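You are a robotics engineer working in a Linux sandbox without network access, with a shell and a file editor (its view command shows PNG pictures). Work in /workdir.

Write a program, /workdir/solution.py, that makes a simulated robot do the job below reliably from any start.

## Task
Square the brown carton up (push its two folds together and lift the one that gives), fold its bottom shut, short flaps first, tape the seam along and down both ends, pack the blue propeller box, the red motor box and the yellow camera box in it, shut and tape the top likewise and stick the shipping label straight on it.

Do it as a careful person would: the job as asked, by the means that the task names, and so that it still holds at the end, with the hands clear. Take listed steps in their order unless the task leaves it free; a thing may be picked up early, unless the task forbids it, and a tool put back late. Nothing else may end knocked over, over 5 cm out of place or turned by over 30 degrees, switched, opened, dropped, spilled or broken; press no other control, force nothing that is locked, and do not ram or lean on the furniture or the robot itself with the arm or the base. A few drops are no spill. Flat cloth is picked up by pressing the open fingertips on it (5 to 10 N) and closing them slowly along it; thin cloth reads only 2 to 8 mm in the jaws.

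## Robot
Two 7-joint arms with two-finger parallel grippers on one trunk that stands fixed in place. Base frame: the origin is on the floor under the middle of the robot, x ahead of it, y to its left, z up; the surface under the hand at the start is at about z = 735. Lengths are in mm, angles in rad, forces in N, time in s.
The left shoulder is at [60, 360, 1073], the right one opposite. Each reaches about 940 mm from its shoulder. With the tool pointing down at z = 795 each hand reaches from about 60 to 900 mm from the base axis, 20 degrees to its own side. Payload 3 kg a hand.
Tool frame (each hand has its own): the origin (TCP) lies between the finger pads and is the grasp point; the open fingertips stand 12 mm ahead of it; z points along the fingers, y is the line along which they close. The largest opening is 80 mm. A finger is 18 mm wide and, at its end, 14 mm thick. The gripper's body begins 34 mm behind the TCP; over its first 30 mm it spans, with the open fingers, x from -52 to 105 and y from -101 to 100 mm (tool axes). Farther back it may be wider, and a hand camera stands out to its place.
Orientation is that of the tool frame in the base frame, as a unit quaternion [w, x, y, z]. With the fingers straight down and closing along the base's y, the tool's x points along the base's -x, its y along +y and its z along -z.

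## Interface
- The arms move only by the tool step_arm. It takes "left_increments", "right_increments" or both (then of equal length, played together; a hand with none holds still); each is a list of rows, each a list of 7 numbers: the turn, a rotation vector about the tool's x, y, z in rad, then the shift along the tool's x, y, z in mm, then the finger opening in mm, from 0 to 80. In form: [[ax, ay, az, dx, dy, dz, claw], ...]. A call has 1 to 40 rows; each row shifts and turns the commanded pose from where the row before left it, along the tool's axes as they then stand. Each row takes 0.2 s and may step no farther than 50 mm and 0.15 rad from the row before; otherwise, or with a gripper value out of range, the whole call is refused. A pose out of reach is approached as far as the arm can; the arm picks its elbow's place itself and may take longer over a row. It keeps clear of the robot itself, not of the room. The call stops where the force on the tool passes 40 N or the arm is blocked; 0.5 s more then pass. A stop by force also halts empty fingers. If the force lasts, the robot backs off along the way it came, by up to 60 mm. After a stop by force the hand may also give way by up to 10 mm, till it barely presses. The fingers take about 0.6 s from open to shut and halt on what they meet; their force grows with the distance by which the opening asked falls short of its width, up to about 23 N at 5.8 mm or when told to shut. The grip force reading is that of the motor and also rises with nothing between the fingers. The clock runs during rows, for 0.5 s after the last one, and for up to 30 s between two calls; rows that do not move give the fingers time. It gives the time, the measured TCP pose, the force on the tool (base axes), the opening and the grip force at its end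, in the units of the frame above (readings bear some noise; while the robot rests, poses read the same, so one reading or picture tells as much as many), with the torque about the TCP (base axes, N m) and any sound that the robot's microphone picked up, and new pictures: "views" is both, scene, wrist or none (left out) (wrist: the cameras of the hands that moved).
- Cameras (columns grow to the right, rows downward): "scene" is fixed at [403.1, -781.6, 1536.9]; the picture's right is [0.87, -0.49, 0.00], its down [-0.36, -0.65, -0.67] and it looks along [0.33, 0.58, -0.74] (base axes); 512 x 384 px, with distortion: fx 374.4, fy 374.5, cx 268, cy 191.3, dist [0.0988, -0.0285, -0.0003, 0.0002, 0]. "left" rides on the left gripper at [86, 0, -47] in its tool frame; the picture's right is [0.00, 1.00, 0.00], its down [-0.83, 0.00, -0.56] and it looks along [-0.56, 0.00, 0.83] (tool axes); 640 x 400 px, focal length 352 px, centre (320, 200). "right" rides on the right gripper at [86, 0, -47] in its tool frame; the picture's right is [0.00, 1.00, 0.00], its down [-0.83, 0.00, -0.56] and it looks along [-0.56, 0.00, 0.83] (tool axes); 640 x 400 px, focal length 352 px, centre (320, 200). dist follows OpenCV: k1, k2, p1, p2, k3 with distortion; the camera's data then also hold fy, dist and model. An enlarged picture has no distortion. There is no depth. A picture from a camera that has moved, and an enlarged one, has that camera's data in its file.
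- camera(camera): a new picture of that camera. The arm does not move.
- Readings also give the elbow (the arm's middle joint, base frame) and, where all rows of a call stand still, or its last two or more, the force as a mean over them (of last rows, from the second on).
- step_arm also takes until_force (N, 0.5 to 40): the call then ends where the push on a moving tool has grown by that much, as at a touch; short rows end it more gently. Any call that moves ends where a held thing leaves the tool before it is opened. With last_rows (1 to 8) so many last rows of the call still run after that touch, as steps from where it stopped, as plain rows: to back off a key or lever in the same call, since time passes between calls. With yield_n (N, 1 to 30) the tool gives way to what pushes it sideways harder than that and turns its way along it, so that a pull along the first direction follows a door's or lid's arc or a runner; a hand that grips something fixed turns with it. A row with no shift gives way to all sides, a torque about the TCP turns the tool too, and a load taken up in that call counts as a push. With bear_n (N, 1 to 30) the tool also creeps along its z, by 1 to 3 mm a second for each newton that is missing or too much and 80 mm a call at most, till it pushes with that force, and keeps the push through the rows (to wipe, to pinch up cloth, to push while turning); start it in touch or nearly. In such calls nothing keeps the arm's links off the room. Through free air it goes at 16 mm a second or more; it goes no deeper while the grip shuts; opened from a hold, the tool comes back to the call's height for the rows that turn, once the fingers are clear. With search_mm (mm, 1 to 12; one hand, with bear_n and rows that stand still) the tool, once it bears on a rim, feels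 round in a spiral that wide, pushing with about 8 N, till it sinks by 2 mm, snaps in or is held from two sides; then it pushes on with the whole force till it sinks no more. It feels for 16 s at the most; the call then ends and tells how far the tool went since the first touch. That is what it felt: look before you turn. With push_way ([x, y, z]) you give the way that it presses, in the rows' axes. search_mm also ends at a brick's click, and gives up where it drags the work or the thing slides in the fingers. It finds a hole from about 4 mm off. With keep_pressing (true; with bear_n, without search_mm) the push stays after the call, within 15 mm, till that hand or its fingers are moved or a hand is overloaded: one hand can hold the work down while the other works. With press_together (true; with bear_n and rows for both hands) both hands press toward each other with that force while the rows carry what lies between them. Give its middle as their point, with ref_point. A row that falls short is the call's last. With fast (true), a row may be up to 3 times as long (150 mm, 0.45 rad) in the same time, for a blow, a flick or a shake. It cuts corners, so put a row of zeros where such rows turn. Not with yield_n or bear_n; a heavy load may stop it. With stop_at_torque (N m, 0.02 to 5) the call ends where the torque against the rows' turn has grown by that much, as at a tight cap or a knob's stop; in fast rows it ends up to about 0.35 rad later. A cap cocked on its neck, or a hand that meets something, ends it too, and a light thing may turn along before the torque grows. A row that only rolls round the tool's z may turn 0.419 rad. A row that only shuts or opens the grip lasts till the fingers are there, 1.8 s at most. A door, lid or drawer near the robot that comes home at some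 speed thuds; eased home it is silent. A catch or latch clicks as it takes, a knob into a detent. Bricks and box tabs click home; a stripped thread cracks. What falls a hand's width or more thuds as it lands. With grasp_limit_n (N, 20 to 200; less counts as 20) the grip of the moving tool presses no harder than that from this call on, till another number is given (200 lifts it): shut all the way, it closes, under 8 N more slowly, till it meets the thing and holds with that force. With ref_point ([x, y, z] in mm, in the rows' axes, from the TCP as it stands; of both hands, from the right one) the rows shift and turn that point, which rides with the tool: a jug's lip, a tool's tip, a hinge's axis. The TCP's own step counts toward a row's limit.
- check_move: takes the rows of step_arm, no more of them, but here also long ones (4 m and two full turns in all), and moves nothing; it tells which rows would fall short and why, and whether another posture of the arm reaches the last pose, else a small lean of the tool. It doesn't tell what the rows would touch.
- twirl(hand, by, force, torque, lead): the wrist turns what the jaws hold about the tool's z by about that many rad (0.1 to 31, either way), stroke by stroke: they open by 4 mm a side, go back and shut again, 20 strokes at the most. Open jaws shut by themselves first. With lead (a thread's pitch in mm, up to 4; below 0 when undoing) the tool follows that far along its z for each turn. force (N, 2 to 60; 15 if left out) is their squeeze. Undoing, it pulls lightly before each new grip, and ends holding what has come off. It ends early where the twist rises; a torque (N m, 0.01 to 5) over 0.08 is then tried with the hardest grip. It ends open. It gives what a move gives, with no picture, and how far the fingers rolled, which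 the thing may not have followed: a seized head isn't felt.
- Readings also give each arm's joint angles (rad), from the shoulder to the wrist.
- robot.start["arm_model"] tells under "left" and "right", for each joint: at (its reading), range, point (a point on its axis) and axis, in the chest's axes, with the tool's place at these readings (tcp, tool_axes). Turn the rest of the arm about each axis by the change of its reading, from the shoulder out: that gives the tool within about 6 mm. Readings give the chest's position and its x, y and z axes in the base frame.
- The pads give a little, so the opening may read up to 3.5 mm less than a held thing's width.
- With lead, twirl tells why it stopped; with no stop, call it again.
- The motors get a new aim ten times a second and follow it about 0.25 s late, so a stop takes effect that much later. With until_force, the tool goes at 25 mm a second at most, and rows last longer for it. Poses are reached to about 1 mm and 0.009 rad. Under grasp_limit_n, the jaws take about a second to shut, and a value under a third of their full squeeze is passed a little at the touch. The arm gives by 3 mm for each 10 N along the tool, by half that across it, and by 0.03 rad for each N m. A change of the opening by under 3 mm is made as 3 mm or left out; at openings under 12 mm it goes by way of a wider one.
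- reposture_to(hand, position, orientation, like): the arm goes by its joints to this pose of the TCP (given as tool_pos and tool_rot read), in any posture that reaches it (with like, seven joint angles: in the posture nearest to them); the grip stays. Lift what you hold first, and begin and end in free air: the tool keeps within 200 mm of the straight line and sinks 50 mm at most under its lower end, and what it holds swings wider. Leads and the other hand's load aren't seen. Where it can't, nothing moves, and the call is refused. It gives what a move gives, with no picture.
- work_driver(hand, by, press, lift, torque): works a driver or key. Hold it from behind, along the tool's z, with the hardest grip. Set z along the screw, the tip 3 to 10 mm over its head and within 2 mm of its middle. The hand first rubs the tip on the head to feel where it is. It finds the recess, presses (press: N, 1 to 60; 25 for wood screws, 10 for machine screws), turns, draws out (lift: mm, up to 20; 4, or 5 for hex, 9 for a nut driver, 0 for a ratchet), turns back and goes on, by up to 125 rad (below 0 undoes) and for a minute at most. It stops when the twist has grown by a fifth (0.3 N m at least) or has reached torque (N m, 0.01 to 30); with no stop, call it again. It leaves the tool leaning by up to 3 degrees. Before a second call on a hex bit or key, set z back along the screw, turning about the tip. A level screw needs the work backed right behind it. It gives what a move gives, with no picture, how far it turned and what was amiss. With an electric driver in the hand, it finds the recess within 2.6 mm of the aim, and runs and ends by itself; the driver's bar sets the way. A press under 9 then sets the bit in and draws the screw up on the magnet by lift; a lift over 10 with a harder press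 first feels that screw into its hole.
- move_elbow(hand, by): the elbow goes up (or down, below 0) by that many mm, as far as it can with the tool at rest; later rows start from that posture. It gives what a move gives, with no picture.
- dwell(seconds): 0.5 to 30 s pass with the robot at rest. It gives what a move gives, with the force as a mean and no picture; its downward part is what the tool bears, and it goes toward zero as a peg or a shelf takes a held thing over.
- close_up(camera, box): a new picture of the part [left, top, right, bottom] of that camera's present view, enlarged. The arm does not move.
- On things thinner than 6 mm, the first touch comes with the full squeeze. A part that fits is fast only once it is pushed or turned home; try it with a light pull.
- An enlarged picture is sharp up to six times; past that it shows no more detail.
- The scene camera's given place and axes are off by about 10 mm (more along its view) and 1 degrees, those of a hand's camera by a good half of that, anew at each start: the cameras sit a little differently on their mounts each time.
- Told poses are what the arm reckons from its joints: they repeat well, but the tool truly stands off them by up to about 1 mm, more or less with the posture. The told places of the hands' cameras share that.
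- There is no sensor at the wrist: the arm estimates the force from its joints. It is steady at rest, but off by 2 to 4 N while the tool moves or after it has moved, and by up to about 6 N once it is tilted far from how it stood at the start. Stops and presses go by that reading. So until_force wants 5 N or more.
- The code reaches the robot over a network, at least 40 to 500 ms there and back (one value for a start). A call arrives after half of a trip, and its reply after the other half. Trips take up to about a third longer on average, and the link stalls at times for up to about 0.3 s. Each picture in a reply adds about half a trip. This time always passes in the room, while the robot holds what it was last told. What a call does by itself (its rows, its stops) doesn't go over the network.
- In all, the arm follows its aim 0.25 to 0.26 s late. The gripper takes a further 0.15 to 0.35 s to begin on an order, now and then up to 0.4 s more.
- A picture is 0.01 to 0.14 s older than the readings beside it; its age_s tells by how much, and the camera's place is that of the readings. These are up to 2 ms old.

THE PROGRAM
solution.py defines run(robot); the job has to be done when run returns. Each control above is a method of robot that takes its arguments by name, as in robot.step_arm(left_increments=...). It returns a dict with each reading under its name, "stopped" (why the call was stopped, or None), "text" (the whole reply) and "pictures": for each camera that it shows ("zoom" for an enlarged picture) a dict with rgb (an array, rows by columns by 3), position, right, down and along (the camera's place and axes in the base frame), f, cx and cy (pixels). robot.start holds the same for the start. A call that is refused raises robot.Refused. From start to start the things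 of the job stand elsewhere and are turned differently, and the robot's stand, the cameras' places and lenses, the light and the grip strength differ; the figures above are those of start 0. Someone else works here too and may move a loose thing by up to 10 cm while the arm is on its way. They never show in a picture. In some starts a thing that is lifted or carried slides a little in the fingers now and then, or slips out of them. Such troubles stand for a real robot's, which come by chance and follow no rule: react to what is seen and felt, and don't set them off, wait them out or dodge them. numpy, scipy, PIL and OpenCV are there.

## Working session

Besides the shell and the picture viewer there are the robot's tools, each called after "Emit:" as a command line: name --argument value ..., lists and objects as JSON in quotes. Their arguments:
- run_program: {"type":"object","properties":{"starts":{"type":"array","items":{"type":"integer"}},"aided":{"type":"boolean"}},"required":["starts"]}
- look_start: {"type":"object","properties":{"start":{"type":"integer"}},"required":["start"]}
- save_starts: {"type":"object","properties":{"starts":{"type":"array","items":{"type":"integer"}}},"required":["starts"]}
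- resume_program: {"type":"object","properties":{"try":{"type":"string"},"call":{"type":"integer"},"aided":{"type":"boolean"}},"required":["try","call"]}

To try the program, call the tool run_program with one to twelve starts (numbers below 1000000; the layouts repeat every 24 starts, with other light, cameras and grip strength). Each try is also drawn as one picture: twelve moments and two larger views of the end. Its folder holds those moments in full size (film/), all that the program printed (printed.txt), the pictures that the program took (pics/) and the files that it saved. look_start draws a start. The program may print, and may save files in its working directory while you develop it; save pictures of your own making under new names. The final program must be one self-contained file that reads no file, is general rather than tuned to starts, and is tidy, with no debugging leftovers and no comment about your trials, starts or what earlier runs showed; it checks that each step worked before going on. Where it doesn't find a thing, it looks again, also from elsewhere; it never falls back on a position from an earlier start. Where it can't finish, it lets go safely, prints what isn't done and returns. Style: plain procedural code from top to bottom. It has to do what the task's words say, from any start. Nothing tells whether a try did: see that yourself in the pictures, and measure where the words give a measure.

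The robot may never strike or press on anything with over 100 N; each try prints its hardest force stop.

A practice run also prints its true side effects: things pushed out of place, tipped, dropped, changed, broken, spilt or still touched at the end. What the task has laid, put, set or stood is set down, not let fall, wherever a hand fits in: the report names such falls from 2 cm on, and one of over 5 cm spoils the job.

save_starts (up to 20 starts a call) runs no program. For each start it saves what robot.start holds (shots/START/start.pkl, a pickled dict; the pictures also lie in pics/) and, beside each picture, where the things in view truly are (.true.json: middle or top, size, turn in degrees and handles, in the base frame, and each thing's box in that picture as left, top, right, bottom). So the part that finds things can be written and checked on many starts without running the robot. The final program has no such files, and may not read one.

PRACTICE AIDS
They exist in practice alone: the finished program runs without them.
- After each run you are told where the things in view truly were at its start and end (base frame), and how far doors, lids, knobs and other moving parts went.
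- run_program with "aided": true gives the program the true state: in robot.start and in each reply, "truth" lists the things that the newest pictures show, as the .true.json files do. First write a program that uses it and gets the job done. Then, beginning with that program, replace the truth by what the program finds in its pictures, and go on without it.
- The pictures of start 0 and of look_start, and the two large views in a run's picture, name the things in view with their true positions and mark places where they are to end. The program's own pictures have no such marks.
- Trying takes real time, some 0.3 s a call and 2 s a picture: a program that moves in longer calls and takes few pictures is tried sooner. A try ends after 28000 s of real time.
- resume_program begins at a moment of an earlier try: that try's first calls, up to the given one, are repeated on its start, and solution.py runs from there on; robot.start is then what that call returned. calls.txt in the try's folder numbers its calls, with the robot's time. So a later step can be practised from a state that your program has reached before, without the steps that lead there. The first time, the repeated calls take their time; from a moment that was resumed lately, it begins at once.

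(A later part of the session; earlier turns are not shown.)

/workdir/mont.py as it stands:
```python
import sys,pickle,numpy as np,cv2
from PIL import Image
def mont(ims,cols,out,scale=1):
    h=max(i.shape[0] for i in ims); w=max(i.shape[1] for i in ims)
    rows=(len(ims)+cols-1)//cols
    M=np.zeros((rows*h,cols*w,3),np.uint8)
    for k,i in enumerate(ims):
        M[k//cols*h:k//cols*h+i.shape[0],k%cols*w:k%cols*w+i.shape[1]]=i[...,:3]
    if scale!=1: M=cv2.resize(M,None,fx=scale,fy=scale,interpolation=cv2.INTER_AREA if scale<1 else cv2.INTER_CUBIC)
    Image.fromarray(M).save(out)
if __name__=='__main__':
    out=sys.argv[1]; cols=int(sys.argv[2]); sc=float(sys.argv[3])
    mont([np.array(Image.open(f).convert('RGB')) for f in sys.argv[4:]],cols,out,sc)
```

```bash
cd /workdir && cat src/4boxes.py src/5carton.py
```

```text
# ---------------------------------------------------------------- survey

REST = {'left': (vec(420, 300, SAFE), DOWN, 80), 'right': (vec(420, -480, SAFE), DOWN, 80)}


def rest(*hands):
    travel(**{hand: REST[hand] for hand in hands})


def survey():
    """Calibrate the cameras, find everything and choose where to work."""
    views = [((vec(400, 150, 1190), rot(Y, -8) @ DOWN), (vec(400, -430, 1190), rot(Y, -8) @ DOWN)),
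             ((vec(620, 260, 1080), rot(Z, -90) @ DOWN), (vec(620, -440, 1080), rot(Z, 90) @ DOWN)),
             ((vec(620, 100, 1000), rot(Z, 45) @ DOWN), (vec(620, -340, 1000), rot(Z, -45) @ DOWN))]
    pictures = {hand: [] for hand in HANDS}
    for left, right in views:
        travel(over=0, left=left, right=right)
        for hand in HANDS:
            pictures[hand].append(photograph(hand))
    calibrate(pictures['left'] + pictures['right'])
    S.edge, S.end = find_table(pictures['left'][1], pictures['left'][0])
    S.clear = 900

    def first(hand, what, finder, y):
        for picture in pictures[hand]:
            found = finder(picture)
            if found is not None:
                return found
        return seek(hand, what, finder, around(vec(S.edge + 220, y, TABLE), 420))

    S.boxes = {colour: first('left', f'the {colour} box', lambda p: find_box(p, colour), 120) for colour in BOXES}
    S.label = first('left', 'the label', find_label, 120)
    S.gun = first('right', 'the tape gun', find_gun, -560)
    S.carton = first('right', 'the carton', lambda p: find_carton(p, FLAT, vec(S.edge + 190, -170, 0), 150, 40), -250)
    roll = placed(S.gun[None], vec(35, 10, 0)[None])[0, 0]
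    S.lying = vec(S.edge + 85, max(-135, roll[1] + 378), 0)
    choose_work_place()
    S.parking = max(S.lying[1] + 215, S.standing[1] + 225)


# ---------------------------------------------------------------- handling the boxes

# How each box is held for packing: the hand's lean, and how far from the box's middle it grips.
HOLDS = {'blue': (25, -7), 'red': (10, -20), 'yellow': (28, 10)}


def hand_points(opening):
    """Points on the outside of the fingers, the gripper's body and its camera, in tool axes."""
    half = opening / 2
    points = [(x, s * y, z) for x in (-10, 10) for s in (-1, 1) for y, z in ((half, 12), (half + 14, 12), (half + 26, -8))]
    points += [(x, y, z) for x in (-19, 19) for y in np.linspace(-102, 102, 9) for z in (-34, -100)]
    points += [(x, y, z) for x in (-52, 80, 115) for y in (-17, 17) for z in (-45, -85)]
    return np.array(points + [(50 * cos(a), 50 * sin(a), z) for a in range(0, 360, 45) for z in (-112, -160, -200)])


def gap(points, solids):
    """The least distance from points to solids, each a place, half a length, half a width and a top."""
    least = np.inf
    for place, length, breadth, top in solids:
        local = (points - vec(*place[:2], top)) @ rot(Z, place[2])
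        outside = np.stack([np.abs(local[..., 0]) - length, np.abs(local[..., 1]) - breadth, local[..., 2]], -1)
        least = np.minimum(least, (np.linalg.norm(np.maximum(outside, 0), axis=-1) + np.minimum(outside.max(-1), 0)).min(-1))
    return least


def feeder():
    return vec(*placed(S.label[None], vec(14, 0, 0)[None])[0, 0, :2], S.label[2]), 73, 60, 812


def obstacles(but, packing):
    """What stands around a box: the feeder, the other boxes and, at packing time, the open carton."""
    solids = [feeder()] + [(place, size[0] / 2, size[1] / 2, TABLE + size[2])
                           for colour, (place, size) in S.boxes.items() if colour != but]
    if S.erect or packing:
        carton = S.carton if S.erect else S.standing
        solids += [(carton, 125, 110, 870), (carton, 125, 140, 925)]
    return solids


def reach(hand, p, R):
    """How far the wrist is from the shoulder, measured level."""
    return np.linalg.norm((p - 207 * R[:, 2] - SHOULDER[hand])[:2])


def best_grasp(colour, place, size, packing):
    """The roomiest way for the left hand to take a box, or None: a waypoint, and the yaw, tilt and offset of the hold."""
    ways = [HOLDS[colour]] if packing else [(tilt, share * (size[0] / 2 - 18))
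                                            for tilt in (0, 10, -10, 20, -20) for share in (0, -.7, .7)]
    solids, opening, options = obstacles(colour, packing), min(size[1] + 20, 80), []
    for yaw in (place[2], place[2] + 180):
        for tilt, offset in ways:
            for roll in (0, -6, 6, -12, 12):
                R = rot(Z, yaw) @ rot(X, roll) @ rot(Y, tilt) @ DOWN
                p = vec(*place[:2], TABLE + size[2] - 3) + rot(Z, yaw) @ X * offset
                room = gap(p + hand_points(opening) @ R.T, solids)
                far = reach('left', p, R)
                twist = wrap(yaw - bearing(p - SHOULDER['left']) + 45)
                if room > 4 and far < 775 and abs(twist) < 135:
                    cost = abs(roll) + (abs(tilt) + abs(offset)) / 4 * (not packing) + abs(twist) / 20
                    options.append((min(room, 14) - cost - max(far - 740, 0) / 3, (p, R, opening), (yaw, tilt, offset)))
    return max(options, key=lambda option: option[0])[1:] if options else None


def held_at(place, z, hold):
    """The pose that brings the held box level to a place, its top at height z."""
    _, tilt, offset = hold
    return vec(*place[:2], z - 3) + rot(Z, place[2]) @ X * offset, rot(Z, place[2]) @ rot(Y, tilt) @ DOWN


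def look_for_box(colour, here=False):
    """Look where the box was last, and then over the rest of the table."""
    last = vec(*S.boxes[colour][0][:2], TABLE)
    views = [viewpoint(last, 330), viewpoint(last, 430, -35), viewpoint(last, 430, 35)]
    views += [viewpoint(vec(S.edge + 130, y, TABLE), 460, spin) for y, spin in ((220, 0), (60, -90), (-80, -45))]
    S.boxes[colour] = seek('left', f'the {colour} box', lambda p: find_box(p, colour), views, here)


def take_box(colour, packing):
    """Pick a box up with the left hand and tell how it is held; None if there is no way to take it so."""
    for attempt in range(6):
        place, size = S.boxes[colour]
        grasp = best_grasp(colour, place, size, packing)
        if grasp is None:
            return None
        travel(over=S.clear, left=shifted(grasp[0], Z * 130))
        look_for_box(colour, here=True)
        if np.linalg.norm(S.boxes[colour][0][:2] - place[:2]) > 15:
            continue
        grasp = best_grasp(colour, *S.boxes[colour], packing)
        if grasp is None:
            return None
        travel(over=S.aim['left'][0][2], left=shifted(grasp[0], Z * 45))
        if not go('left', grasp[0], step=12, until_force=12) and holds(grip('left', 0), colour):
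            go('left', shifted(S.aim['left'], Z * 30), step=15)
            if holds(width('left'), colour):
                return grasp[1]
        let_go(colour)
    raise Trouble(f'the {colour} box could not be picked up')


def holds(opening, colour):
    return abs(opening + 1 - S.boxes[colour][1][1]) < 5


def let_go(colour):
    grip('left', min(S.boxes[colour][1][1] + 14, 80))
    go('left', shifted(S.aim['left'], Z * 30), step=12)
    go('left', shifted(S.aim['left'], Z * 60))


def find_fallen(colour):
    """Find a box again that has slipped out of the fingers."""
    S.boxes[colour] = (vec(*pose('left')[0][:2], 0), S.boxes[colour][1])
    grip('left', 80)
    look_for_box(colour)


def outline(place, size):
    points = grid(np.linspace(-.5, .5, 7) * size[0], np.linspace(-.5, .5, 3) * size[1], TABLE)
    return placed(place[None], points.reshape(-1, 3))[0]


def out_of_the_way(colour, place, size):
    clear = S.erect or outline(place, size)[:, 1].min() > S.parking
    return clear and best_grasp(colour, place, size, True) is not None


def parking_spot(colour):
    place, size = S.boxes[colour]
    spots = []
    for x in np.arange(S.edge + 40, S.edge + 300, 15):
        for y in np.arange(S.parking + 25, S.end - 30, 15):
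            for yaw in (0, -90):
                points = outline(vec(x, y, yaw), size)
                room = min(gap(points, obstacles(colour, False)) - 40, points[:, 0].min() - S.edge - 12,
                           S.end - 12 - points[:, 1].max())
                if room > 0:
                    distance = np.linalg.norm(vec(x, y) - place[:2])
                    spots.append((min(room, 10) + min(y, 260) / 8 - distance / 40, vec(x, y, yaw)))
    for _, spot in sorted(spots, key=lambda s: -s[0]):
        if out_of_the_way(colour, spot, size):
            return spot
    raise Trouble(f'there is no room to put the {colour} box aside')


def put_aside(colour):
    """Move a box to where it is clear of the work and easy to take."""
    for attempt in range(5):
        if out_of_the_way(colour, *S.boxes[colour]):
            return
        try:
            hold = take_box(colour, False)
            if hold is None:
                raise Trouble(f'the {colour} box is out of reach')
            spot, size = parking_spot(colour), S.boxes[colour][1]
            goal = held_at(spot, TABLE + size[2], hold)
            travel(over=S.clear - 40, left=shifted(goal, Z * 20))
            go('left', shifted(goal, Z * .5), step=8, until_force=12)
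        except Slipped:
            find_fallen(colour)
            continue
        S.boxes[colour] = (spot, size)
        let_go(colour)
        look_for_box(colour, here=True)
    raise Trouble(f'the {colour} box could not be put aside')


def clear_the_table():
    rest('right')
    for colour in sorted(S.boxes, key=lambda c: -S.boxes[c][0][1]):
        put_aside(colour)

# ---------------------------------------------------------------- squaring the carton

def look_at_flat(guess):
    middle = placed(guess[None], vec(0, -85, TABLE)[None])[0, 0]

    def finder(picture):
        place = find_carton(picture, FLAT, guess, 45, 20, least=.6)
        return find_carton(picture, FLAT, guess, 130, 35) if place is None else place

    S.carton = seek('right', 'the carton', finder, around(middle, 430))


def drag_carton():
    """Slide the flat carton to the front of the table, where both hands reach it."""
    def pressing(place, height):
        return placed(place[None], vec(0, -105, height)[None])[0, 0], rot(Z, place[2]) @ DOWN, 80

    travel(over=S.clear, left=REST['left'])
    look_at_flat(S.carton)
    for attempt in range(6):
        way = S.lying - S.carton
        if np.linalg.norm(way[:2]) < 14 and abs(way[2]) < 4:
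            return
        way[:2] += unit(way[:2]) * 6
        travel(over=820, right=pressing(S.carton, 775))
        go('right', pressing(S.carton, 754), step=6)
        go('right', pressing(S.carton + way * vec(.35, .5, .15), 754), pressing(S.carton + way, 754), step=12, turn=3)
        go('right', pressing(S.carton + way, 790), step=18)
        look_at_flat(S.lying)
    raise Trouble('the flat carton could not be brought into reach')


def square_up():
    """Push the two folds together and swing the one that gives up; the right hand keeps the carton square."""
    fold, _, left = axes(S.carton)
    fold, Rc = fold + left * 120, rot(Z, S.carton[2])

    def stop(angle, squeeze):
        return fold + left * (max(9, 52 - 60 * cos(angle) / sin(angle)) - squeeze) + Z * 15, Rc @ frame(-Z, Y), 50

    def catch(angle, squeeze):
        R = Rc @ rot(X, 6) @ DOWN
        corner = fold + left * (squeeze - 240 - 170 * cos(angle)) + Z * (170 * sin(angle) + 7.7 * cos(angle) + 2)
        return corner - Z * 80 * sin(6) - R @ vec(0, -40, 12), R, 80

    travel(over=S.clear, left=shifted(stop(2, -12), Z * 20), right=shifted(catch(2, -12), Z * 20))
    move(left=[stop(2, -12)], right=[catch(2, -12)], step=5)
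    stages = [(2, 15), (4, 15), (6, 14), (9, 10), (14, 6)] + [(angle, 5) for angle in (20, 30, 45, 53, 60, 70, 80, 90)]
    for part in (stages[:1], stages[1:3], stages[3:6], stages[6:]):
        move(left=[stop(*stage) for stage in part], right=[catch(*stage) for stage in part], step=6)
    go('left', shifted(S.aim['left'], left * 25), shifted(S.aim['left'], left * 60 + Z * 150))
    S.carton = vec(*(fold - left * 125)[:2], S.carton[2])

    def stepping(foot, side, tilt, opening):
        R = Rc @ rot(X, tilt) @ DOWN
        return foot - R @ vec(0, side * (opening / 2 + 7), 12), R, opening

    # One fingertip stays pressed on the roof while the other steps toward its middle.
    foot = S.aim['right'][0] + S.aim['right'][1] @ vec(0, 47, 12) - Z * 2
    openings = range(80, 15, -8)
    go('right', stepping(foot, 1, -7, 80), *[stepping(foot, 1, -7, o) for o in [*openings, 16, 16]], turn=3)
    foot = foot - left * 30
    go('right', stepping(foot, -1, 7, 16), *[stepping(foot, -1, 7, o) for o in [*openings[::-1], 80, 80]],
       stepping(foot - Z * 6, -1, 0, 80), turn=3)


def true_up():
    """Look into the lying carton and slide its roof until the walls stand plumb."""
    middle, ahead, _ = axes(S.carton, 820)

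    def finder(picture):
        roof = find_carton(picture, ROOF, S.carton, 35, 10)
        return None if roof is None else (roof, find_rack(picture, roof))

    travel(over=S.clear, left=viewpoint(middle - ahead * 110 + Y * 190, 330, -20, 15))
    for attempt in range(3):
        roof, rack = seek('left', 'the squared carton', finder, around(middle - ahead * 90, 330, (-20, -35), 15), attempt > 0)
        left = axes(roof)[2]
        S.carton = roof - left * rack
        if abs(rack + 2) < 1.6:
            return
        go('right', shifted(S.aim['right'], -left * (rack + 2)), step=4)
    if abs(rack + 2) > 3:
        raise Trouble('the carton would not stand square')


def crease_bottom_short_flaps():
    """Fold the short flaps into the lying carton, so far that they spring back to a right angle."""
    middle, ahead, left = axes(S.carton, 795)
    level = pointing(S.carton[2], 0)

    def pushing(side, angle):
        """The hand slants round the far flap's tip at first, and toward the end wall at last."""
        slant = np.interp(angle, (-15, 60, 90, 165), (-15 * (side < 0), 0, 0, 20 * side))
        arm = np.interp(angle, (0, 60, 110, 170), (70, 56, 47, 42))
        normal = left * side * cos(angle) - ahead * sin(angle)
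        point = middle - ahead * (47 + arm * cos(angle)) + left * side * (118 - arm * sin(angle))
        return touching(point + 2 * normal, normal, rot(Z, slant) @ level)

    def outside(y):
        return middle - ahead * 160 + left * y, level

    near = vec(max(S.edge - 100, 390), S.carton[1] + 250, 940)
    travel(over=960, left=(near, rot(Z, -45) @ DOWN, 0))
    reposture((near, level), 'level')
    go('left', outside(170))
    for side in (1, -1):
        start = pushing(side, -17)
        go('left', back_off(start, 34), start, step=25)
        if go('left', *[pushing(side, angle) for angle in np.linspace(0, 182, 16)], step=8, turn=4, until_force=24):
            raise Trouble('a short flap jammed')
        eased = shifted(pushing(side, 165), -ahead * 10)
        go('left', eased, shifted(eased, -ahead * 60), outside(side * 60), step=15)
        go('right', shifted(S.aim['right'], left * 5 if side > 0 else Z * 40 - left * 10), step=8)


def stand_bottom_up():
    """Pinch the upper long flap and swing the carton on end."""
    S.clear = 1000
    S.carton = seek('right', 'the squared carton', lambda p: find_carton(p, ROOF, S.carton),
                    around(vec(*S.carton[:2], 910), 330, (90, 60, 0)))
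    rest('right')
    middle, ahead, _ = axes(S.carton, 821.5)
    pinch, R = middle - ahead * 109 + Z * 87, pointing(S.carton[2], 0, -90)

    def carrying(share, lift):
        tip = 90 * min(share, 1)
        spin = (S.standing[2] + 90 - S.carton[2]) * share / 2
        Q = rot(Z, spin + S.carton[2]) @ rot(Y, tip) @ rot(Z, -S.carton[2])
        spot = S.carton[:2] + (S.standing[:2] - S.carton[:2]) * share / 2
        return vec(*spot, TABLE + 137 * sin(tip) + 87 * cos(tip) + lift) + Q @ (pinch - middle), Q @ R

    go('left', (pinch - ahead * 75, R, 50))
    go('left', (pinch, R), step=15)
    if not 1 < grip('left', 0) < 7:
        raise Trouble('the long flap was missed')
    go('left', *[carrying(share, 20) for share in np.linspace(0, 2, 13)], step=25)
    go('left', carrying(2, 0), step=5)
    grip('left', 30)
    go('left', shifted(S.aim['left'], Z * 60))
    S.carton, S.clear, S.erect = S.standing.copy(), SAFE, True


def look_at_carton(edges, z, here=False):
    guess = S.carton
    views = around(vec(*guess[:2], z), 400, guess[2] + vec(90, 60, 0), 15)
    S.carton = seek('right', 'the carton', lambda p: find_carton(p, edges, guess, 110, 25), views, here)
```

```bash
cd /workdir && cat src/6seal.py src/7pack.py
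```

```text
# ---------------------------------------------------------------- shutting and taping

SIDES = {'left': 1, 'right': -1}


def on_long_flap(hand, top, angle, arm, pitch, face=1):
    """Shut fingertips on the outer (or, with face -1, inner) face of the long flap on the hand's side."""
    middle, _, left = axes(S.carton, top - 2)
    out = left * SIDES[hand]
    normal = face * (out * cos(angle) + Z * sin(angle))
    point = middle + out * 86.5 + arm * (Z * cos(angle) - out * sin(angle)) + 2 * normal
    return touching(point, normal, pointing(S.carton[2] - 90 * SIDES[hand], pitch))


def reach_across(goals, height, posture='across'):
    """Bring both hands from their own sides to their goals, with the left arm in a posture that suits."""
    reposture((vec(*(goals['left'][0] + axes(S.carton)[2] * 110)[:2], height), *goals['left'][1:]), posture)
    travel(over=height - 60, **goals)


def fold_long_flaps(top, start):
    """Crease both long flaps from the sides."""
    def arcs(*angles):
        return {hand: [on_long_flap(hand, top, angle, 55, 32) for angle in angles] for hand in HANDS}

    reach_across({hand: back_off(path[0], 45) for hand, path in arcs(start - 12).items()}, top + 190)
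    move(**arcs(start - 12), step=15)
    if move(**arcs(*np.linspace(start, 85, 9)), step=10, until_force=22):
        raise Trouble('the long flaps jammed')
    move(**{hand: path + [back_off(path[-1], 70)] for hand, path in arcs(65, 40).items()}, step=15)


def hold_shut(top):
    """Press both long flaps shut near one end with the left hand's open fingers, and see where the seam lies."""
    middle, ahead, left = axes(S.carton, top)
    above, R = middle - ahead * 85, rot(Z, S.carton[2]) @ DOWN
    travel(over=top + 110, right=viewpoint(middle - Z * 20, 400, S.carton[2] + 90, 15))
    reposture((above + left * 120 + Z * 150, R, 70), 'down')
    go('left', (above + Z * 130, R), (above + Z * 95, R))
    go('left', *[(above + Z * (12 + 72 * cos(angle)), R, np.clip(173 - 144 * sin(angle), 30, 70))
                 for angle in (40, 50, 60, 75, 90, 97)], step=6)
    look_at_carton(shut_edges(top), top - 20, here=True)


def on_gun(middle, u, w, opening=0):
    """The right hand's grip on the tape gun whose nose points along u and whose roll stands out along w.

    The hand leans back so far that the handle's end bears on it and the heavy nose cannot droop.
    """
    return middle - u * 40 - w * 17, rot(w, -18.5) @ frame(-np.cross(u, w), -u), opening


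def rolling(point, ahead, tilt):
    """The grip that puts the gun's roller at a point, nose down and its handle tilted back from 'ahead'."""
    u, w = ahead * sin(tilt) - Z * cos(tilt), ahead * cos(tilt) + Z * sin(tilt)
    return on_gun(point - u * 141.5 + w * 50.5, u, w)


def at_gun_rest(opening=0):
    return on_gun(*axes(S.gun, 764), opening)


def look_for_gun(here=False):
    S.gun = seek('right', 'the tape gun', find_gun, around(vec(*S.gun[:2], 780) - X * 40, 330, lean=12), here)


def take_gun():
    look_for_gun()
    for attempt in range(4):
        before = S.gun
        travel(over=900, right=shifted(at_gun_rest(60), Z * 150))
        look_for_gun(here=True)
        if np.linalg.norm(S.gun[:2] - before[:2]) > 15:
            continue
        S.gun_home = S.gun if S.gun_home is None else S.gun_home
        grasp = at_gun_rest(60)
        travel(over=900, right=shifted(grasp, Z * 45))
        if not go('right', grasp, step=12, until_force=12) and 18 < grip('right', 0) < 26:
            go('right', shifted(at_gun_rest(), Z * 40), step=12)
            return
        grip('right', 60)
        go('right', shifted(S.aim['right'], Z * 100))
    raise Trouble('the tape gun could not be picked up')


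def put_gun_back():
    S.gun = S.gun_home
    place = at_gun_rest()
    go('right', shifted(place, Z * 170), shifted(place, Z * 20))
    go('right', shifted(place, Z), step=6)
    grip('right', 60)
    go('right', shifted(S.aim['right'], Z * 130))


def tape_seam(top):
    """Roll tape up the far end, along the seam and down the near end, and cut it."""
    middle, ahead, left = axes(S.carton, top)

    def roller(x, z, tilt, y=0):
        return rolling(middle + ahead * x + left * y + Z * z, ahead, tilt)

    end = 123.3
    for attempt in range(4):
        take_gun()
        try:
            go('right', shifted(S.aim['right'], Z * 130), roller(60, 60, 30, -230), roller(end - 30, 40, 8, -60),
               roller(end + 30, 22, 8), roller(end + 30, -53, 8), step=30, turn=6)
            break
        except Slipped:
            grip('right', 80)
    go('right', roller(end + 14, -53, 8), step=10)
    go('right', roller(end - 5, -53, 8), roller(end - 5, -53, 8), step=4)
    go('right', roller(end - 9, -25, 8), roller(end - 10, -5, 8), step=4)
    go('right', roller(end - 8, 11, 8), roller(end - 10, 12, 8), roller(end - 11, 7, 8), step=4)
    go('right', roller(end - 20, 7, 8), roller(end - 55, 7, 8), step=6)
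    holder = touching(middle + ahead * 25 + left * 50, Z, rot(Z, S.carton[2]) @ rot(X, -12) @ DOWN)
    go('left', shifted(S.aim['left'], Z * 18), shifted(S.aim['left'], Z * 35 - ahead * 20 + left * 40),
       shifted(S.aim['left'], Z * 50 + left * 230), step=25)
    go('right', roller(40, 6, 12), roller(-13, 6, 25), roller(-63, 6, 40), roller(20 - end, 5, 50), roller(10 - end, 5, 55), step=8)
    travel(over=top + 70, left=shifted(holder, Z * 15))
    go('left', shifted(holder, -Z * 10), step=5)
    go('right', roller(-end - 10, 5, 60), roller(-end - 14, 0, 70), roller(-end - 14, -8, 85), step=5, turn=4)
    go('right', roller(-end + 1, -8, 85), roller(-end + 1, -8, 85), step=4)
    go('right', roller(-end + 1, -60, 85), step=5)
    go('right', roller(-end - 4, -60, 60), roller(-end - 4, -60, 38), step=10, turn=4)
    move(right=[roller(-end - 30, -58, 44), roller(-end - 35, 40, 35), roller(-60, 60, 30, -250)],
         left=[shifted(holder, -Z * 10), shifted(holder, Z * 30 + left * 60), shifted(holder, Z * 90 + left * 200)], step=25)


def choose_work_place():
    """Where the carton will stand: on the table, clear of its neighbours and within reach of both hands."""
    points = np.vstack([grid(np.linspace(-125, 125, 11), vec(-90, 90), TABLE).reshape(-1, 3),
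                        grid(vec(125, 160), np.linspace(-35, 35, 3), TABLE).reshape(-1, 3)])

    def margins(place):
        middle, ahead, left = axes(place, BOTTOM)
        p, R, _ = rolling(middle - ahead * 137, ahead, 80)
        return vec(place[0] - S.edge - 100, S.edge + 200 - place[0], place[1] - S.gun[1] - 290,
                   gap(placed(place[None], points)[0], [feeder()]) - 12,
                   np.linalg.norm(p - 207 * R[:, 2] - SHOULDER['right']) - 265,
                   800 - reach('right', *rolling(middle + ahead * 160, ahead, 8)[:2]),
                   775 - reach('left', middle + left * 50, DOWN))

    places = np.stack(np.meshgrid(np.arange(580, 700, 6.), np.arange(-210, -80, 10.), np.arange(-12, 29, 4.)), -1)
    S.standing = min(places.reshape(-1, 3),
                     key=lambda place: np.exp(-margins(place) / 8).sum() + abs(place[2]) / 100 + abs(place[1] + 130) / 300)
    S.margins = margins(S.standing)


def shows_tape(picture, origin, along, across, stretch):
    """Whether the middle of a face differs in colour from its sides all along a stretch."""
    points = origin + np.linspace(*stretch, 10)[:, None, None] * along + vec(-44, -11, 11, 44)[:, None] * across
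    colours = sample(cv2.GaussianBlur(shades(picture), (0, 0), 1.5), project(picture, points))
    contrast = np.linalg.norm(colours[:, 1:3].mean(1) - colours[:, ::3].mean(1), axis=1)
    S.qq.append(np.sort(contrast)[:2].round(2))
    return np.sum(contrast < .06) < 2


def is_taped(top):
    """Look at the seam and at both ends."""
    S.qq = []
    travel(over=top + 130, left=REST['left'], right=viewpoint(vec(*S.carton[:2], top - 20), 400, S.carton[2] + 90, 15))
    look_at_carton(shut_edges(top), top - 20, here=True)
    middle, ahead, left = axes(S.carton, top)
    taped = shows_tape(photograph('right'), middle, ahead, left, (-110, 110))
    for end, spin, lean in ((1, 180, 18), (-1, 0, 0)):
        R = rot(Z, S.carton[2] + spin) @ rot(Y, lean) @ DOWN
        travel(over=top + 110, right=(middle + ahead * end * 225 + Z * 130 - R @ vec(86, 0, -47), R, 80))
        taped &= shows_tape(photograph('right'), middle + ahead * end * 123, -Z, left, (12, 48))
    return taped


def shut_bottom():
    fold_long_flaps(BOTTOM, 0)
    hold_shut(BOTTOM)


def tape_bottom():
    tape_seam(BOTTOM)


# ---------------------------------------------------------------- turning over and packing

def turn_over():
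    """Take the carton between both hands by its long walls and turn it end over end."""
    def holding(turn, place, z, clearance):
        middle, _, left = axes(place, z)
        ways = {}
        for hand, side in SIDES.items():
            R = rot(left, turn - 180) @ pointing(place[2] - 90 * side, -14 * cos(turn))
            ways[hand] = middle + left * side * (88.3 + clearance + 9 * abs(left @ R @ X)) - R @ Z * 12, R, 80
        return ways

    def through(*stops, **options):
        move(**{hand: [holding(*stop)[hand] for stop in stops] for hand in HANDS}, **options)

    start, goal = S.carton, S.standing
    travel(over=1040, right=holding(180, start, 1040, 60)['right'])
    go('right', *[holding(turn, start, 1040, 60)['right'] for turn in range(150, -1, -30)])
    reach_across(holding(0, start, 1020, 45), 1080, 'across, rolled')
    through((0, start, 851, 30), (0, start, 851, 10))
    through((0, start, 851, -6), step=4)
    if (force('left') - force('right')) @ axes(start)[2] < 10:
        raise Trouble('the carton is not between the hands')
    through((0, start, 915, -6), step=15)
    through(*[(turn, start + (goal - start) * turn / 180, 915, -6) for turn in range(15, 181, 15)], turn=6)
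    through((180, goal, 822, -6), step=18)
    through((180, goal, 807, -6), (180, goal, 807, 8), step=4)
    through((180, goal, 830, 40), (180, goal, 960, 60))
    S.carton, S.clear = goal.copy(), 985


def spread_long_flaps():
    """Bend the long top flaps outward, so that a hand fits in between them."""
    def arcs(*angles):
        return {hand: [on_long_flap(hand, TOP, angle, 68, 45, -1) for angle in angles] for hand in HANDS}

    move(**{hand: [shifted(path[0], Z * 60)] for hand, path in arcs(24).items()})
    move(**arcs(24, 12, 0, -15, -30, -45, -60, -70), step=10)
    move(**{hand: path + [shifted(path[-1], Z * 70)] for hand, path in arcs(-50, -30, -15).items()}, step=15)
    rest('right')
    reposture((vec(*(axes(S.carton)[0] + axes(S.carton)[2] * 220)[:2], 1040), DOWN, 80), 'down')


# How far to the left of the seam each box goes. The blue one lies across the floor and the others lie on it,
# so that all of them are clear of the short flaps' sweep.
PACKING = {'blue': 0, 'red': 40, 'yellow': -36}


def shows_inside(picture, colour, z):
    """Whether a box's colour shows within the carton's walls."""
    points = placed(S.carton[None], grid(np.arange(-110, 110, 3.), np.arange(-80, 80, 3.), z).reshape(-1, 3))[0]
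    pixels = project(picture, points)
    seen = sample(colour_mask(picture, colour), pixels) * in_view(picture, pixels)
    S.q = seen.sum() * 9
    return seen.sum() * 9 > 400


def lower_in(colour, hold, top):
    """Set the held box down in the carton, its top at this height; False if something is in its way."""
    middle, _, left = axes(S.carton)
    goal = held_at(vec(*(middle + left * PACKING[colour])[:2], S.carton[2] + 90), top, hold)
    travel(over=S.clear, left=(vec(*goal[0][:2], 965), goal[1]))
    blocked = go('left', shifted(goal, -Z), step=8, until_force=12) and pose('left')[0][2] > goal[0][2] + 12
    if not blocked:
        let_go(colour)
    go('left', (vec(*goal[0][:2], S.clear), goal[1]), step=25)
    return not blocked


def pack(colour, floor):
    """Put a box into the carton, on top of what reaches up to this floor, and tell how high it stands."""
    for attempt in range(5):
        put_aside(colour)
        try:
            hold = take_box(colour, True)
            if hold is None:
                continue
            top = floor + S.boxes[colour][1][2]
            for _ in range(3):
                look_at_carton(OPEN, TOP)
                rest('right')
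                if lower_in(colour, hold, top):
                    break
                travel(over=S.clear, left=(vec(*S.boxes[colour][0][:2], S.clear), S.aim['left'][1]))
            else:
                raise Trouble(f'the {colour} box does not go into the carton')
        except Slipped:
            top = floor
        travel(over=S.clear, left=viewpoint(vec(*S.carton[:2], TOP), 250, S.carton[2] - 45, 15))
        if shows_inside(photograph('left'), colour, floor + 30):
            del S.boxes[colour]
            return top
        look_for_box(colour)
    raise Trouble(f'the {colour} box could not be packed')


def pack_boxes():
    floor = pack('blue', 738.5)
    pack('red', floor)
    pack('yellow', floor)


def crease_top_short_flaps():
    """Fold both short flaps in, and pinch them against the end walls so that they spring back to a right angle."""
    middle, ahead, left = axes(S.carton, 835)

    def hands(*stops):
        """Each stop is how far out the hands stand, the height of the fingertips and their opening."""
        return {hand: [(middle - ahead * side * out + left * side * 30 + Z * (z + 12),
                        pointing(S.carton[2] - 90 * side, 82), opening) for out, z, opening in stops]
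                for hand, side in SIDES.items()}

    arc = [(175.5 - arm * sin(angle), arm * cos(angle) + 3 * sin(angle), 80)
           for angle, arm in zip(np.linspace(0, 90, 7), np.linspace(62, 50, 7))]
    travel(over=960, **{hand: path[0] for hand, path in hands((195, 110, 80)).items()})
    move(**hands((195, 62, 80)), step=20)
    move(**hands(*arc, (125.5, -34, 80)), step=8)
    move(**hands(*[(out, -34, opening) for out, opening in ((122, 60), (119, 40), (117, 26), (116.5, 14)) for _ in range(3)]))
    move(**hands((117, -34, 40), (120, -34, 70), (122, -34, 70), (125, 10, 70), (140, 50, 70), (150, 110, 70)), step=15)
```

```bash
cd /workdir && cat src/dev.py build.sh terse.sh off.py
```

```text
# ================================================================ DEV ONLY
import pickle, os, time
from PIL import Image
np.set_printoptions(suppress=True,precision=2,linewidth=200)
D=SimpleNamespace(n=0,k=0,T={},pics=[],verbose=True,tag='')
def log(*a):
    with open('log.txt','a') as f: print(*a,file=f)
def I(v): return '('+','.join('%d'%round(float(x)) for x in v)+')'
def truth(r,show=True):
    for t in r.get('truth') or []: D.T[t['name']]=t
    Q={t['name'].replace('brown carton','').strip():t for t in r.get('truth') or []}
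    s=' '.join('%s=%.0f'%(''.join(w[0] for w in n.split()[:-1])+n.split()[-1][0].upper(),t['now']) for n,t in sorted(Q.items()) if 'now' in t and abs(t['now'])>1.5 and n not in('back wall','right wall'))
    c=Q.get('')
    g=Q.get('red tape gun')
    if g and g['centre'][2]>770:
        p,R=pose('right'); s+=' gun'+I((np.array(g['centre'])-p)@R)+' t%.0f'%(g['tilt']-np.degrees(np.arccos(-R[2,2])))
    s+=''.join(' '+n for n in Q if 'tape' in n and n!='red tape gun')
    w=([I([*c['centre'],c['yaw'],c['tilt']])] if c else [])+s.split(); old=getattr(D,'w',set())
    if show and Q: log('    T',*[x for x in w if x not in old]); D.w=set(w)
class Spy:
    def __init__(s,r): s.r=r; s.start=r.start; s.Refused=r.Refused
    def __getattr__(s,name):
        f=getattr(s.r,name)
        def call(**kw):
            r=f(**kw); D.n+=1
            if name=='camera':
                r['pictures'][kw['camera']]['opening']=S.now.get(kw['camera']+'_grip_width',0)
                truth(r,False); D.pics.append((D.n,kw['camera'],r['pictures'][kw['camera']],r.get('truth')))
            elif 'left_tool_pos' in r and D.verbose:
                o='#%d'%D.n
                for h in HANDS:
                    if h+'_increments' in kw or kw.get('hand')==h:
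                        p=np.array(r[h+'_tool_pos']); q=np.array(r[h+'_joint angles']); lo,hi=np.array(RANGE).T; m=np.minimum(q-lo,hi-q)
                        o+=' %s%s e%s F%s g%.0f'%(h[0],I(p),I(p-S.aim[h][0]),I(r[h+'_contact_force']),r[h+'_grip_width'])+(' M%.2f gf%.0f'%(np.array(r[h+'_torque'])@pose(h)[1][:,2],r[h+'_grip_force']) if 19<r[h+'_grip_width']<33 and h=='right' else '')+(' j%d!%.2f'%(m.argmin()+1,m.min()) if m.min()<.15 else '')
                x=[l for l in r['text'].split('\n') if not l.startswith(('left','right','time','chest','stopped','stops so')) and l]
                log(o,(r['stopped'] or '')[:90],' '.join(x)[:150])
            return r
        return call
RANGE=[[-2.86234, 2.86234], [-1.72788, 1.72788], [-2.86234, 2.86234], [0.10472, 3.03687], [-2.86234, 2.86234], [-0.57596, 3.12414], [-3.64774, 2.07694]]
def snap(P=None,size=250,cam='scene'):
    D.k+=1; name='s%02d'%D.k; R=S.robot.r
    if P is None: r=R.camera(camera=cam); pic=r['pictures'][cam]
    else:
        if not hasattr(D,'scene'):
            D.scene=R.start.get('pictures',{}).get('scene')
            if D.scene is None: D.scene=R.camera(camera=cam)['pictures'][cam]; D.n+=1
        pic=D.scene; d=np.array(P)-pic['position']; z=d@pic['along']; u=pic['cx']+pic['f']*(d@pic['right'])/z; v=pic['cy']+pic['f']*(d@pic['down'])/z
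        hh=size*pic['f']/z; H,W=pic['rgb'].shape[:2]
        r=R.close_up(camera=cam,box=[int(max(0,u-hh*W/H)),int(max(0,v-hh)),int(min(W,u+hh*W/H)),int(min(H,v+hh))]); pic=r['pictures']['zoom']
    D.n+=1; Image.fromarray(pic['rgb']).save(name+'.png'); log('   snap',name); truth(r); return pic
def tr(): truth(S.robot.r.camera(camera='scene')); D.n+=1
def thing(n):
    t=D.T.get(n); log('    ',n,t and {k:v for k,v in t.items() if k in('centre','yaw','tilt')}); return t
def joints(): log('    q',*[np.round(S.now[h+'_joint angles'],2) for h in HANDS])
def mark(name):
    log('== %s call %d t=%.0f'%(name,D.n,S.now['time_s']))
    pickle.dump(({k:v for k,v in vars(S).items() if k not in('robot','now')},D.n,D.T,getattr(D,'scene',None)),open('mark_%s.pkl'%name,'wb'))
def restore(path):
    st,D.n,D.T,sc=pickle.load(open(path,'rb')); vars(S).update(st)
    if sc is not None: D.scene=sc
def dump(): pickle.dump((D.pics,{k:v for k,v in vars(S).items() if k not in('robot','now')}),open('pics.pkl','wb'))
def check():
    T=D.T
    def e(p,t,dy=0,per=360): return np.round(vec(p[0]-t['centre'][0],p[1]-t['centre'][1],wrap(p[2]-t['yaw']-dy,per)),1)
    o=['edge',round(S.edge),'end',S.end]
    for c,nm in(('blue','blue propeller box'),('red','red motor box'),('yellow','yellow camera box')):
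        if nm in T and c in S.boxes: o+=[c,I(S.boxes[c][0]),e(S.boxes[c][0],T[nm],0,180)]
    if 'shipping label' in T: o+=['label',e(S.label,T['shipping label'],90)]
    if 'red tape gun' in T: o+=['gun',I(S.gun),e(S.gun,T['red tape gun'])]
    log(*o)
def ctruth():
    T=D.T; a,b=T.get('brown carton'),T.get('brown carton back wall')
    log('   carton est',np.round(S.carton,1),'q%.2f'%np.mean(S.q),'true front',a and (a['centre'],a['yaw']),'back',b and b['centre'])
def stages(robot,names,start=None):
    begin(Spy(robot))
    if start: restore(start)
    try:
        for n in names:
            (globals()[n] if isinstance(n,str) else n)()
            if isinstance(n,str):
                if D.verbose: tr()
                ctruth(); mark(n)
                if n in('survey','clear_the_table'): check()
    except Exception as e:
        import traceback; log('FAIL',repr(e),[(f.name,f.lineno) for f in traceback.extract_tb(e.__traceback__)][1:]); joints(); snap()
    dump()
def tracing(fn):
    """run fn with every multi-waypoint go split up and traced"""
    global go
    old=go
    def g(hand,*ws,**o):
        for w in ws:
            r=old(hand,w,**o); tr()
            if r: break
        return r
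    go=g
    try: fn()
    finally: go=old
def sn(): snap(vec(*S.carton[:2],860),260)
def after(fn):
    """run fn with the truth logged after every move"""
    global move
    old=move
    def g(*a,**o):
        r=old(*a,**o); tr(); return r
    move=g
    try: fn()
    finally: move=old
def ends(top):
    """montage of the carton's far end, top and near end, rectified"""
    m,a,l=axes(S.carton,top); v=D.verbose; D.verbose=False; out=[]
    def rect(pic,o,ex,ey,w,h):
        g=o+np.arange(-w,w,.7)[None,:,None]*ex+np.arange(-h,h,.7)[:,None,None]*ey
        return sample(pic['rgb'],project(pic,g))
    travel(over=top+140,left=REST['left'],right=(m+a*195-l*150+Z*110,rot(Z,S.carton[2]+130)@rot(Y,-12)@DOWN,80))
    p=photograph('right'); out.append(rect(p,m+a*123.3-Z*35,l,-Z,70,50)); out.append(rect(p,m+a*60,l,a,70,70))
    travel(over=top+140,right=(m-a*135-l*60+Z*150,rot(Z,S.carton[2]+20)@rot(Y,-12)@DOWN,80))
    q=photograph('right'); out.append(rect(q,m-a*60,l,a,70,70)); out.append(rect(q,m-a*123.3-Z*35,-l,-Z,70,50))
    H=max(o.shape[0] for o in out); D.k+=1
    Image.fromarray(np.hstack([np.pad(o,((0,H-o.shape[0]),(0,4),(0,0))) for o in out])).save('s%02d.png'%D.k); D.verbose=v
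#!/bin/bash
# build.sh [devrun.py]: final = src/[1-9]*.py ; dev = final + dev.py + run override on stdin
cd /workdir; cat src/[1-9]*.py > solution.py
if [ "$1" = dev ]; then cat src/dev.py - >> solution.py; fi
python3 -m py_compile solution.py
#!/bin/bash
# joins T lines onto the move lines
R=${1:-$(ls -d runs/*/ | tail -1)}; python3 - $R <<'P'
import sys,re
o=[]
for l in open(sys.argv[1]+'/log.txt'):
    l=l.rstrip()
    if l.startswith('    T') and o: o[-1]+=' |'+l[5:]
    else: o.append(l)
import os
for l in o[-int(os.environ.get('N',70)):]: print(re.sub(' +',' ',l)[:int(os.environ.get('W',190))])
P
python3 mont.py v/a.png ${C:-2} ${Z:-1} $(ls $R/s[0-9]*.png) 2>/dev/null; date
import glob,pickle,time,sys
for f in sorted(glob.glob('/workdir/src/[1-9]*.py')): exec(open(f).read())
np.set_printoptions(suppress=True,precision=2,linewidth=200)
def load(path,opening=80):
    pics,st=pickle.load(open(path+'/pics.pkl','rb')); T={}
    for *_,t in pics:
        for x in t or []: T[x['name']]=x
    S.mount={h:np.zeros(6) for h in HANDS}
    return [dict(dict(opening=opening),**{**p,'hand':c,'truth':{x['name']:x for x in t or []},'n':n}) for n,c,p,t in pics],T,st
def show(ims,cols=3,sc=1,out='v/a.png'):
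    ims=list(ims)+[0*ims[0]]*(-len(ims)%cols)
    cv2.imwrite(out,cv2.resize(np.vstack([np.hstack(ims[i:i+cols]) for i in range(0,len(ims),cols)]),None,fx=sc,fy=sc,interpolation=cv2.INTER_AREA)[...,::-1])
def draw(p,edges,place,im=None,col=(0,255,0)):
    im=p['rgb'].copy() if im is None else im
    for e in edges:
        a,b=project(p,placed(vec(*place)[None],np.array(e[:2]))[0]); cv2.line(im,tuple((a*16).astype(int)),tuple((b*16).astype(int)),col,1,cv2.LINE_AA,4)
    return im
def err(p,t,dy=0,per=360): return None if p is None else (p-vec(*t['centre'][:2],0)+Z*(wrap(p[2]-t['yaw']-dy,per)-p[2])).round(1)
def ortho(p,place,z,xr,yr,res=.4,st=20):
    xs,ys=np.arange(*xr,res),np.arange(yr[1],yr[0],-res); G=grid(xs,ys,z).swapaxes(0,1); W=placed(vec(*place)[None],G.reshape(-1,3))[0].reshape(G.shape)
    o=sample(p['rgb'],project(p,W)).copy(); g=o.copy()
    if st:
        for v in range(-600,600,st): cv2.line(g,(int((v-xs[0])/res),0),(int((v-xs[0])/res),3000),(0,255,0) if v else (0,0,255)); cv2.line(g,(0,int((ys[0]-v)/res)),(3000,int((ys[0]-v)/res)),(0,255,0) if v else (0,0,255))
    return cv2.addWeighted(o,.7,g,.3,0)
```

```bash
cd /workdir && cat lay.py | head -40; cat kin.py | head -60; ls; ls runs | tail -5
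```

```text
import json,glob,pickle
for s in range(24):
    T={}
    for f in glob.glob(f'shots/{s}/pics/*.true.json'):
        d=json.load(open(f))
        for t in (d if isinstance(d,list) else d.get('things',d)): T[t['name']]=t
    def q(n):
        t=T.get(n); return '%4d %4d %4d|'%(t['centre'][0],t['centre'][1],t['yaw']) if t else '      -       |'
    sc=pickle.load(open(f'shots/{s}/start.pkl','rb'))['pictures']['scene']['position']
    print('%2d'%s,*[q(n) for n in('brown carton','red tape gun','shipping label','blue propeller box','red motor box','yellow camera box')],[int(v) for v in sc])
import pickle,numpy as np
from scipy.spatial.transform import Rotation as Rot
M=pickle.load(open('/workdir/shots/0/start.pkl','rb'))['arm_model']; CH=np.array([0,0,1073.])
def rodr(a,t):
    K=np.array([[0,-a[2],a[1]],[a[2],0,-a[0]],[-a[1],a[0],0]]); return np.eye(3)+np.sin(t)*K+(1-np.cos(t))*K@K
A={h:{k:np.array(v,float) for k,v in m.items()} for h,m in M.items()}
def fk(h,q):
    m=A[h]; R=np.eye(3); t=CH.copy(); P=[];AX=[]
    for i in range(7):
        a=m['axis'][i]/np.linalg.norm(m['axis'][i]); p=m['point'][i]; P.append(R@p+t); AX.append(R@a)
        Q=rodr(a,q[i]-m['at'][i]); t=t+R@(p-Q@p); R=R@Q
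    return R@m['tcp']+t,R@m['tool_axes'].T,np.array(P),np.array(AX)
def ik(h,p,R,q0,it=80,ref=None,marg=0.05):
    q=np.array(q0,float); lo,hi=A[h]['range'].T; lo=lo+marg; hi=hi-marg
    for k in range(it):
        t,Rr,P,AX=fk(h,q); e=np.r_[(p-t)/300,Rot.from_matrix(R@Rr.T).as_rotvec()]
        J=np.vstack([np.cross(AX,t-P).T/300,AX.T]); Ji=J.T@np.linalg.inv(J@J.T+2e-3*np.eye(6))
        d=Ji@e
        if ref is not None and k<it-15: d+=(np.eye(7)-Ji@J)@(ref-q)*.2
        elif np.linalg.norm(e)<1e-3: break
        d*=min(1,.4/np.abs(d).max()); q=np.clip(q+d,lo,hi)
    return q,np.linalg.norm(e)
def margin(h,q):
    lo,hi=A[h]['range'].T; return np.minimum(q-lo,hi-q).min()
def sols(h,p,R,n=30,seed=0):
    r=np.random.default_rng(seed); lo,hi=A[h]['range'].T; out=[]; ref=np.array([0,0,0,1.9,0,1.2,-.7])
    for i in range(n):
        q,e=ik(h,np.array(p,float),R,r.uniform(lo,hi)*[.5,.5,.5,1,1,1,1],ref=ref)
        if e<3e-3 and all(np.abs(q-o).max()>.4 for o in out): out.append(q)
    return out
__pycache__
base.py
build.sh
data
kin.py
last.sh
lay.py
mont.py
off.py
pics
rect.py
runs
shots
solution.py
src
start0
t.py
t_place.py
terse.sh
v
065_start19
066_start19
067_start19
068_start19
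069_start19
```

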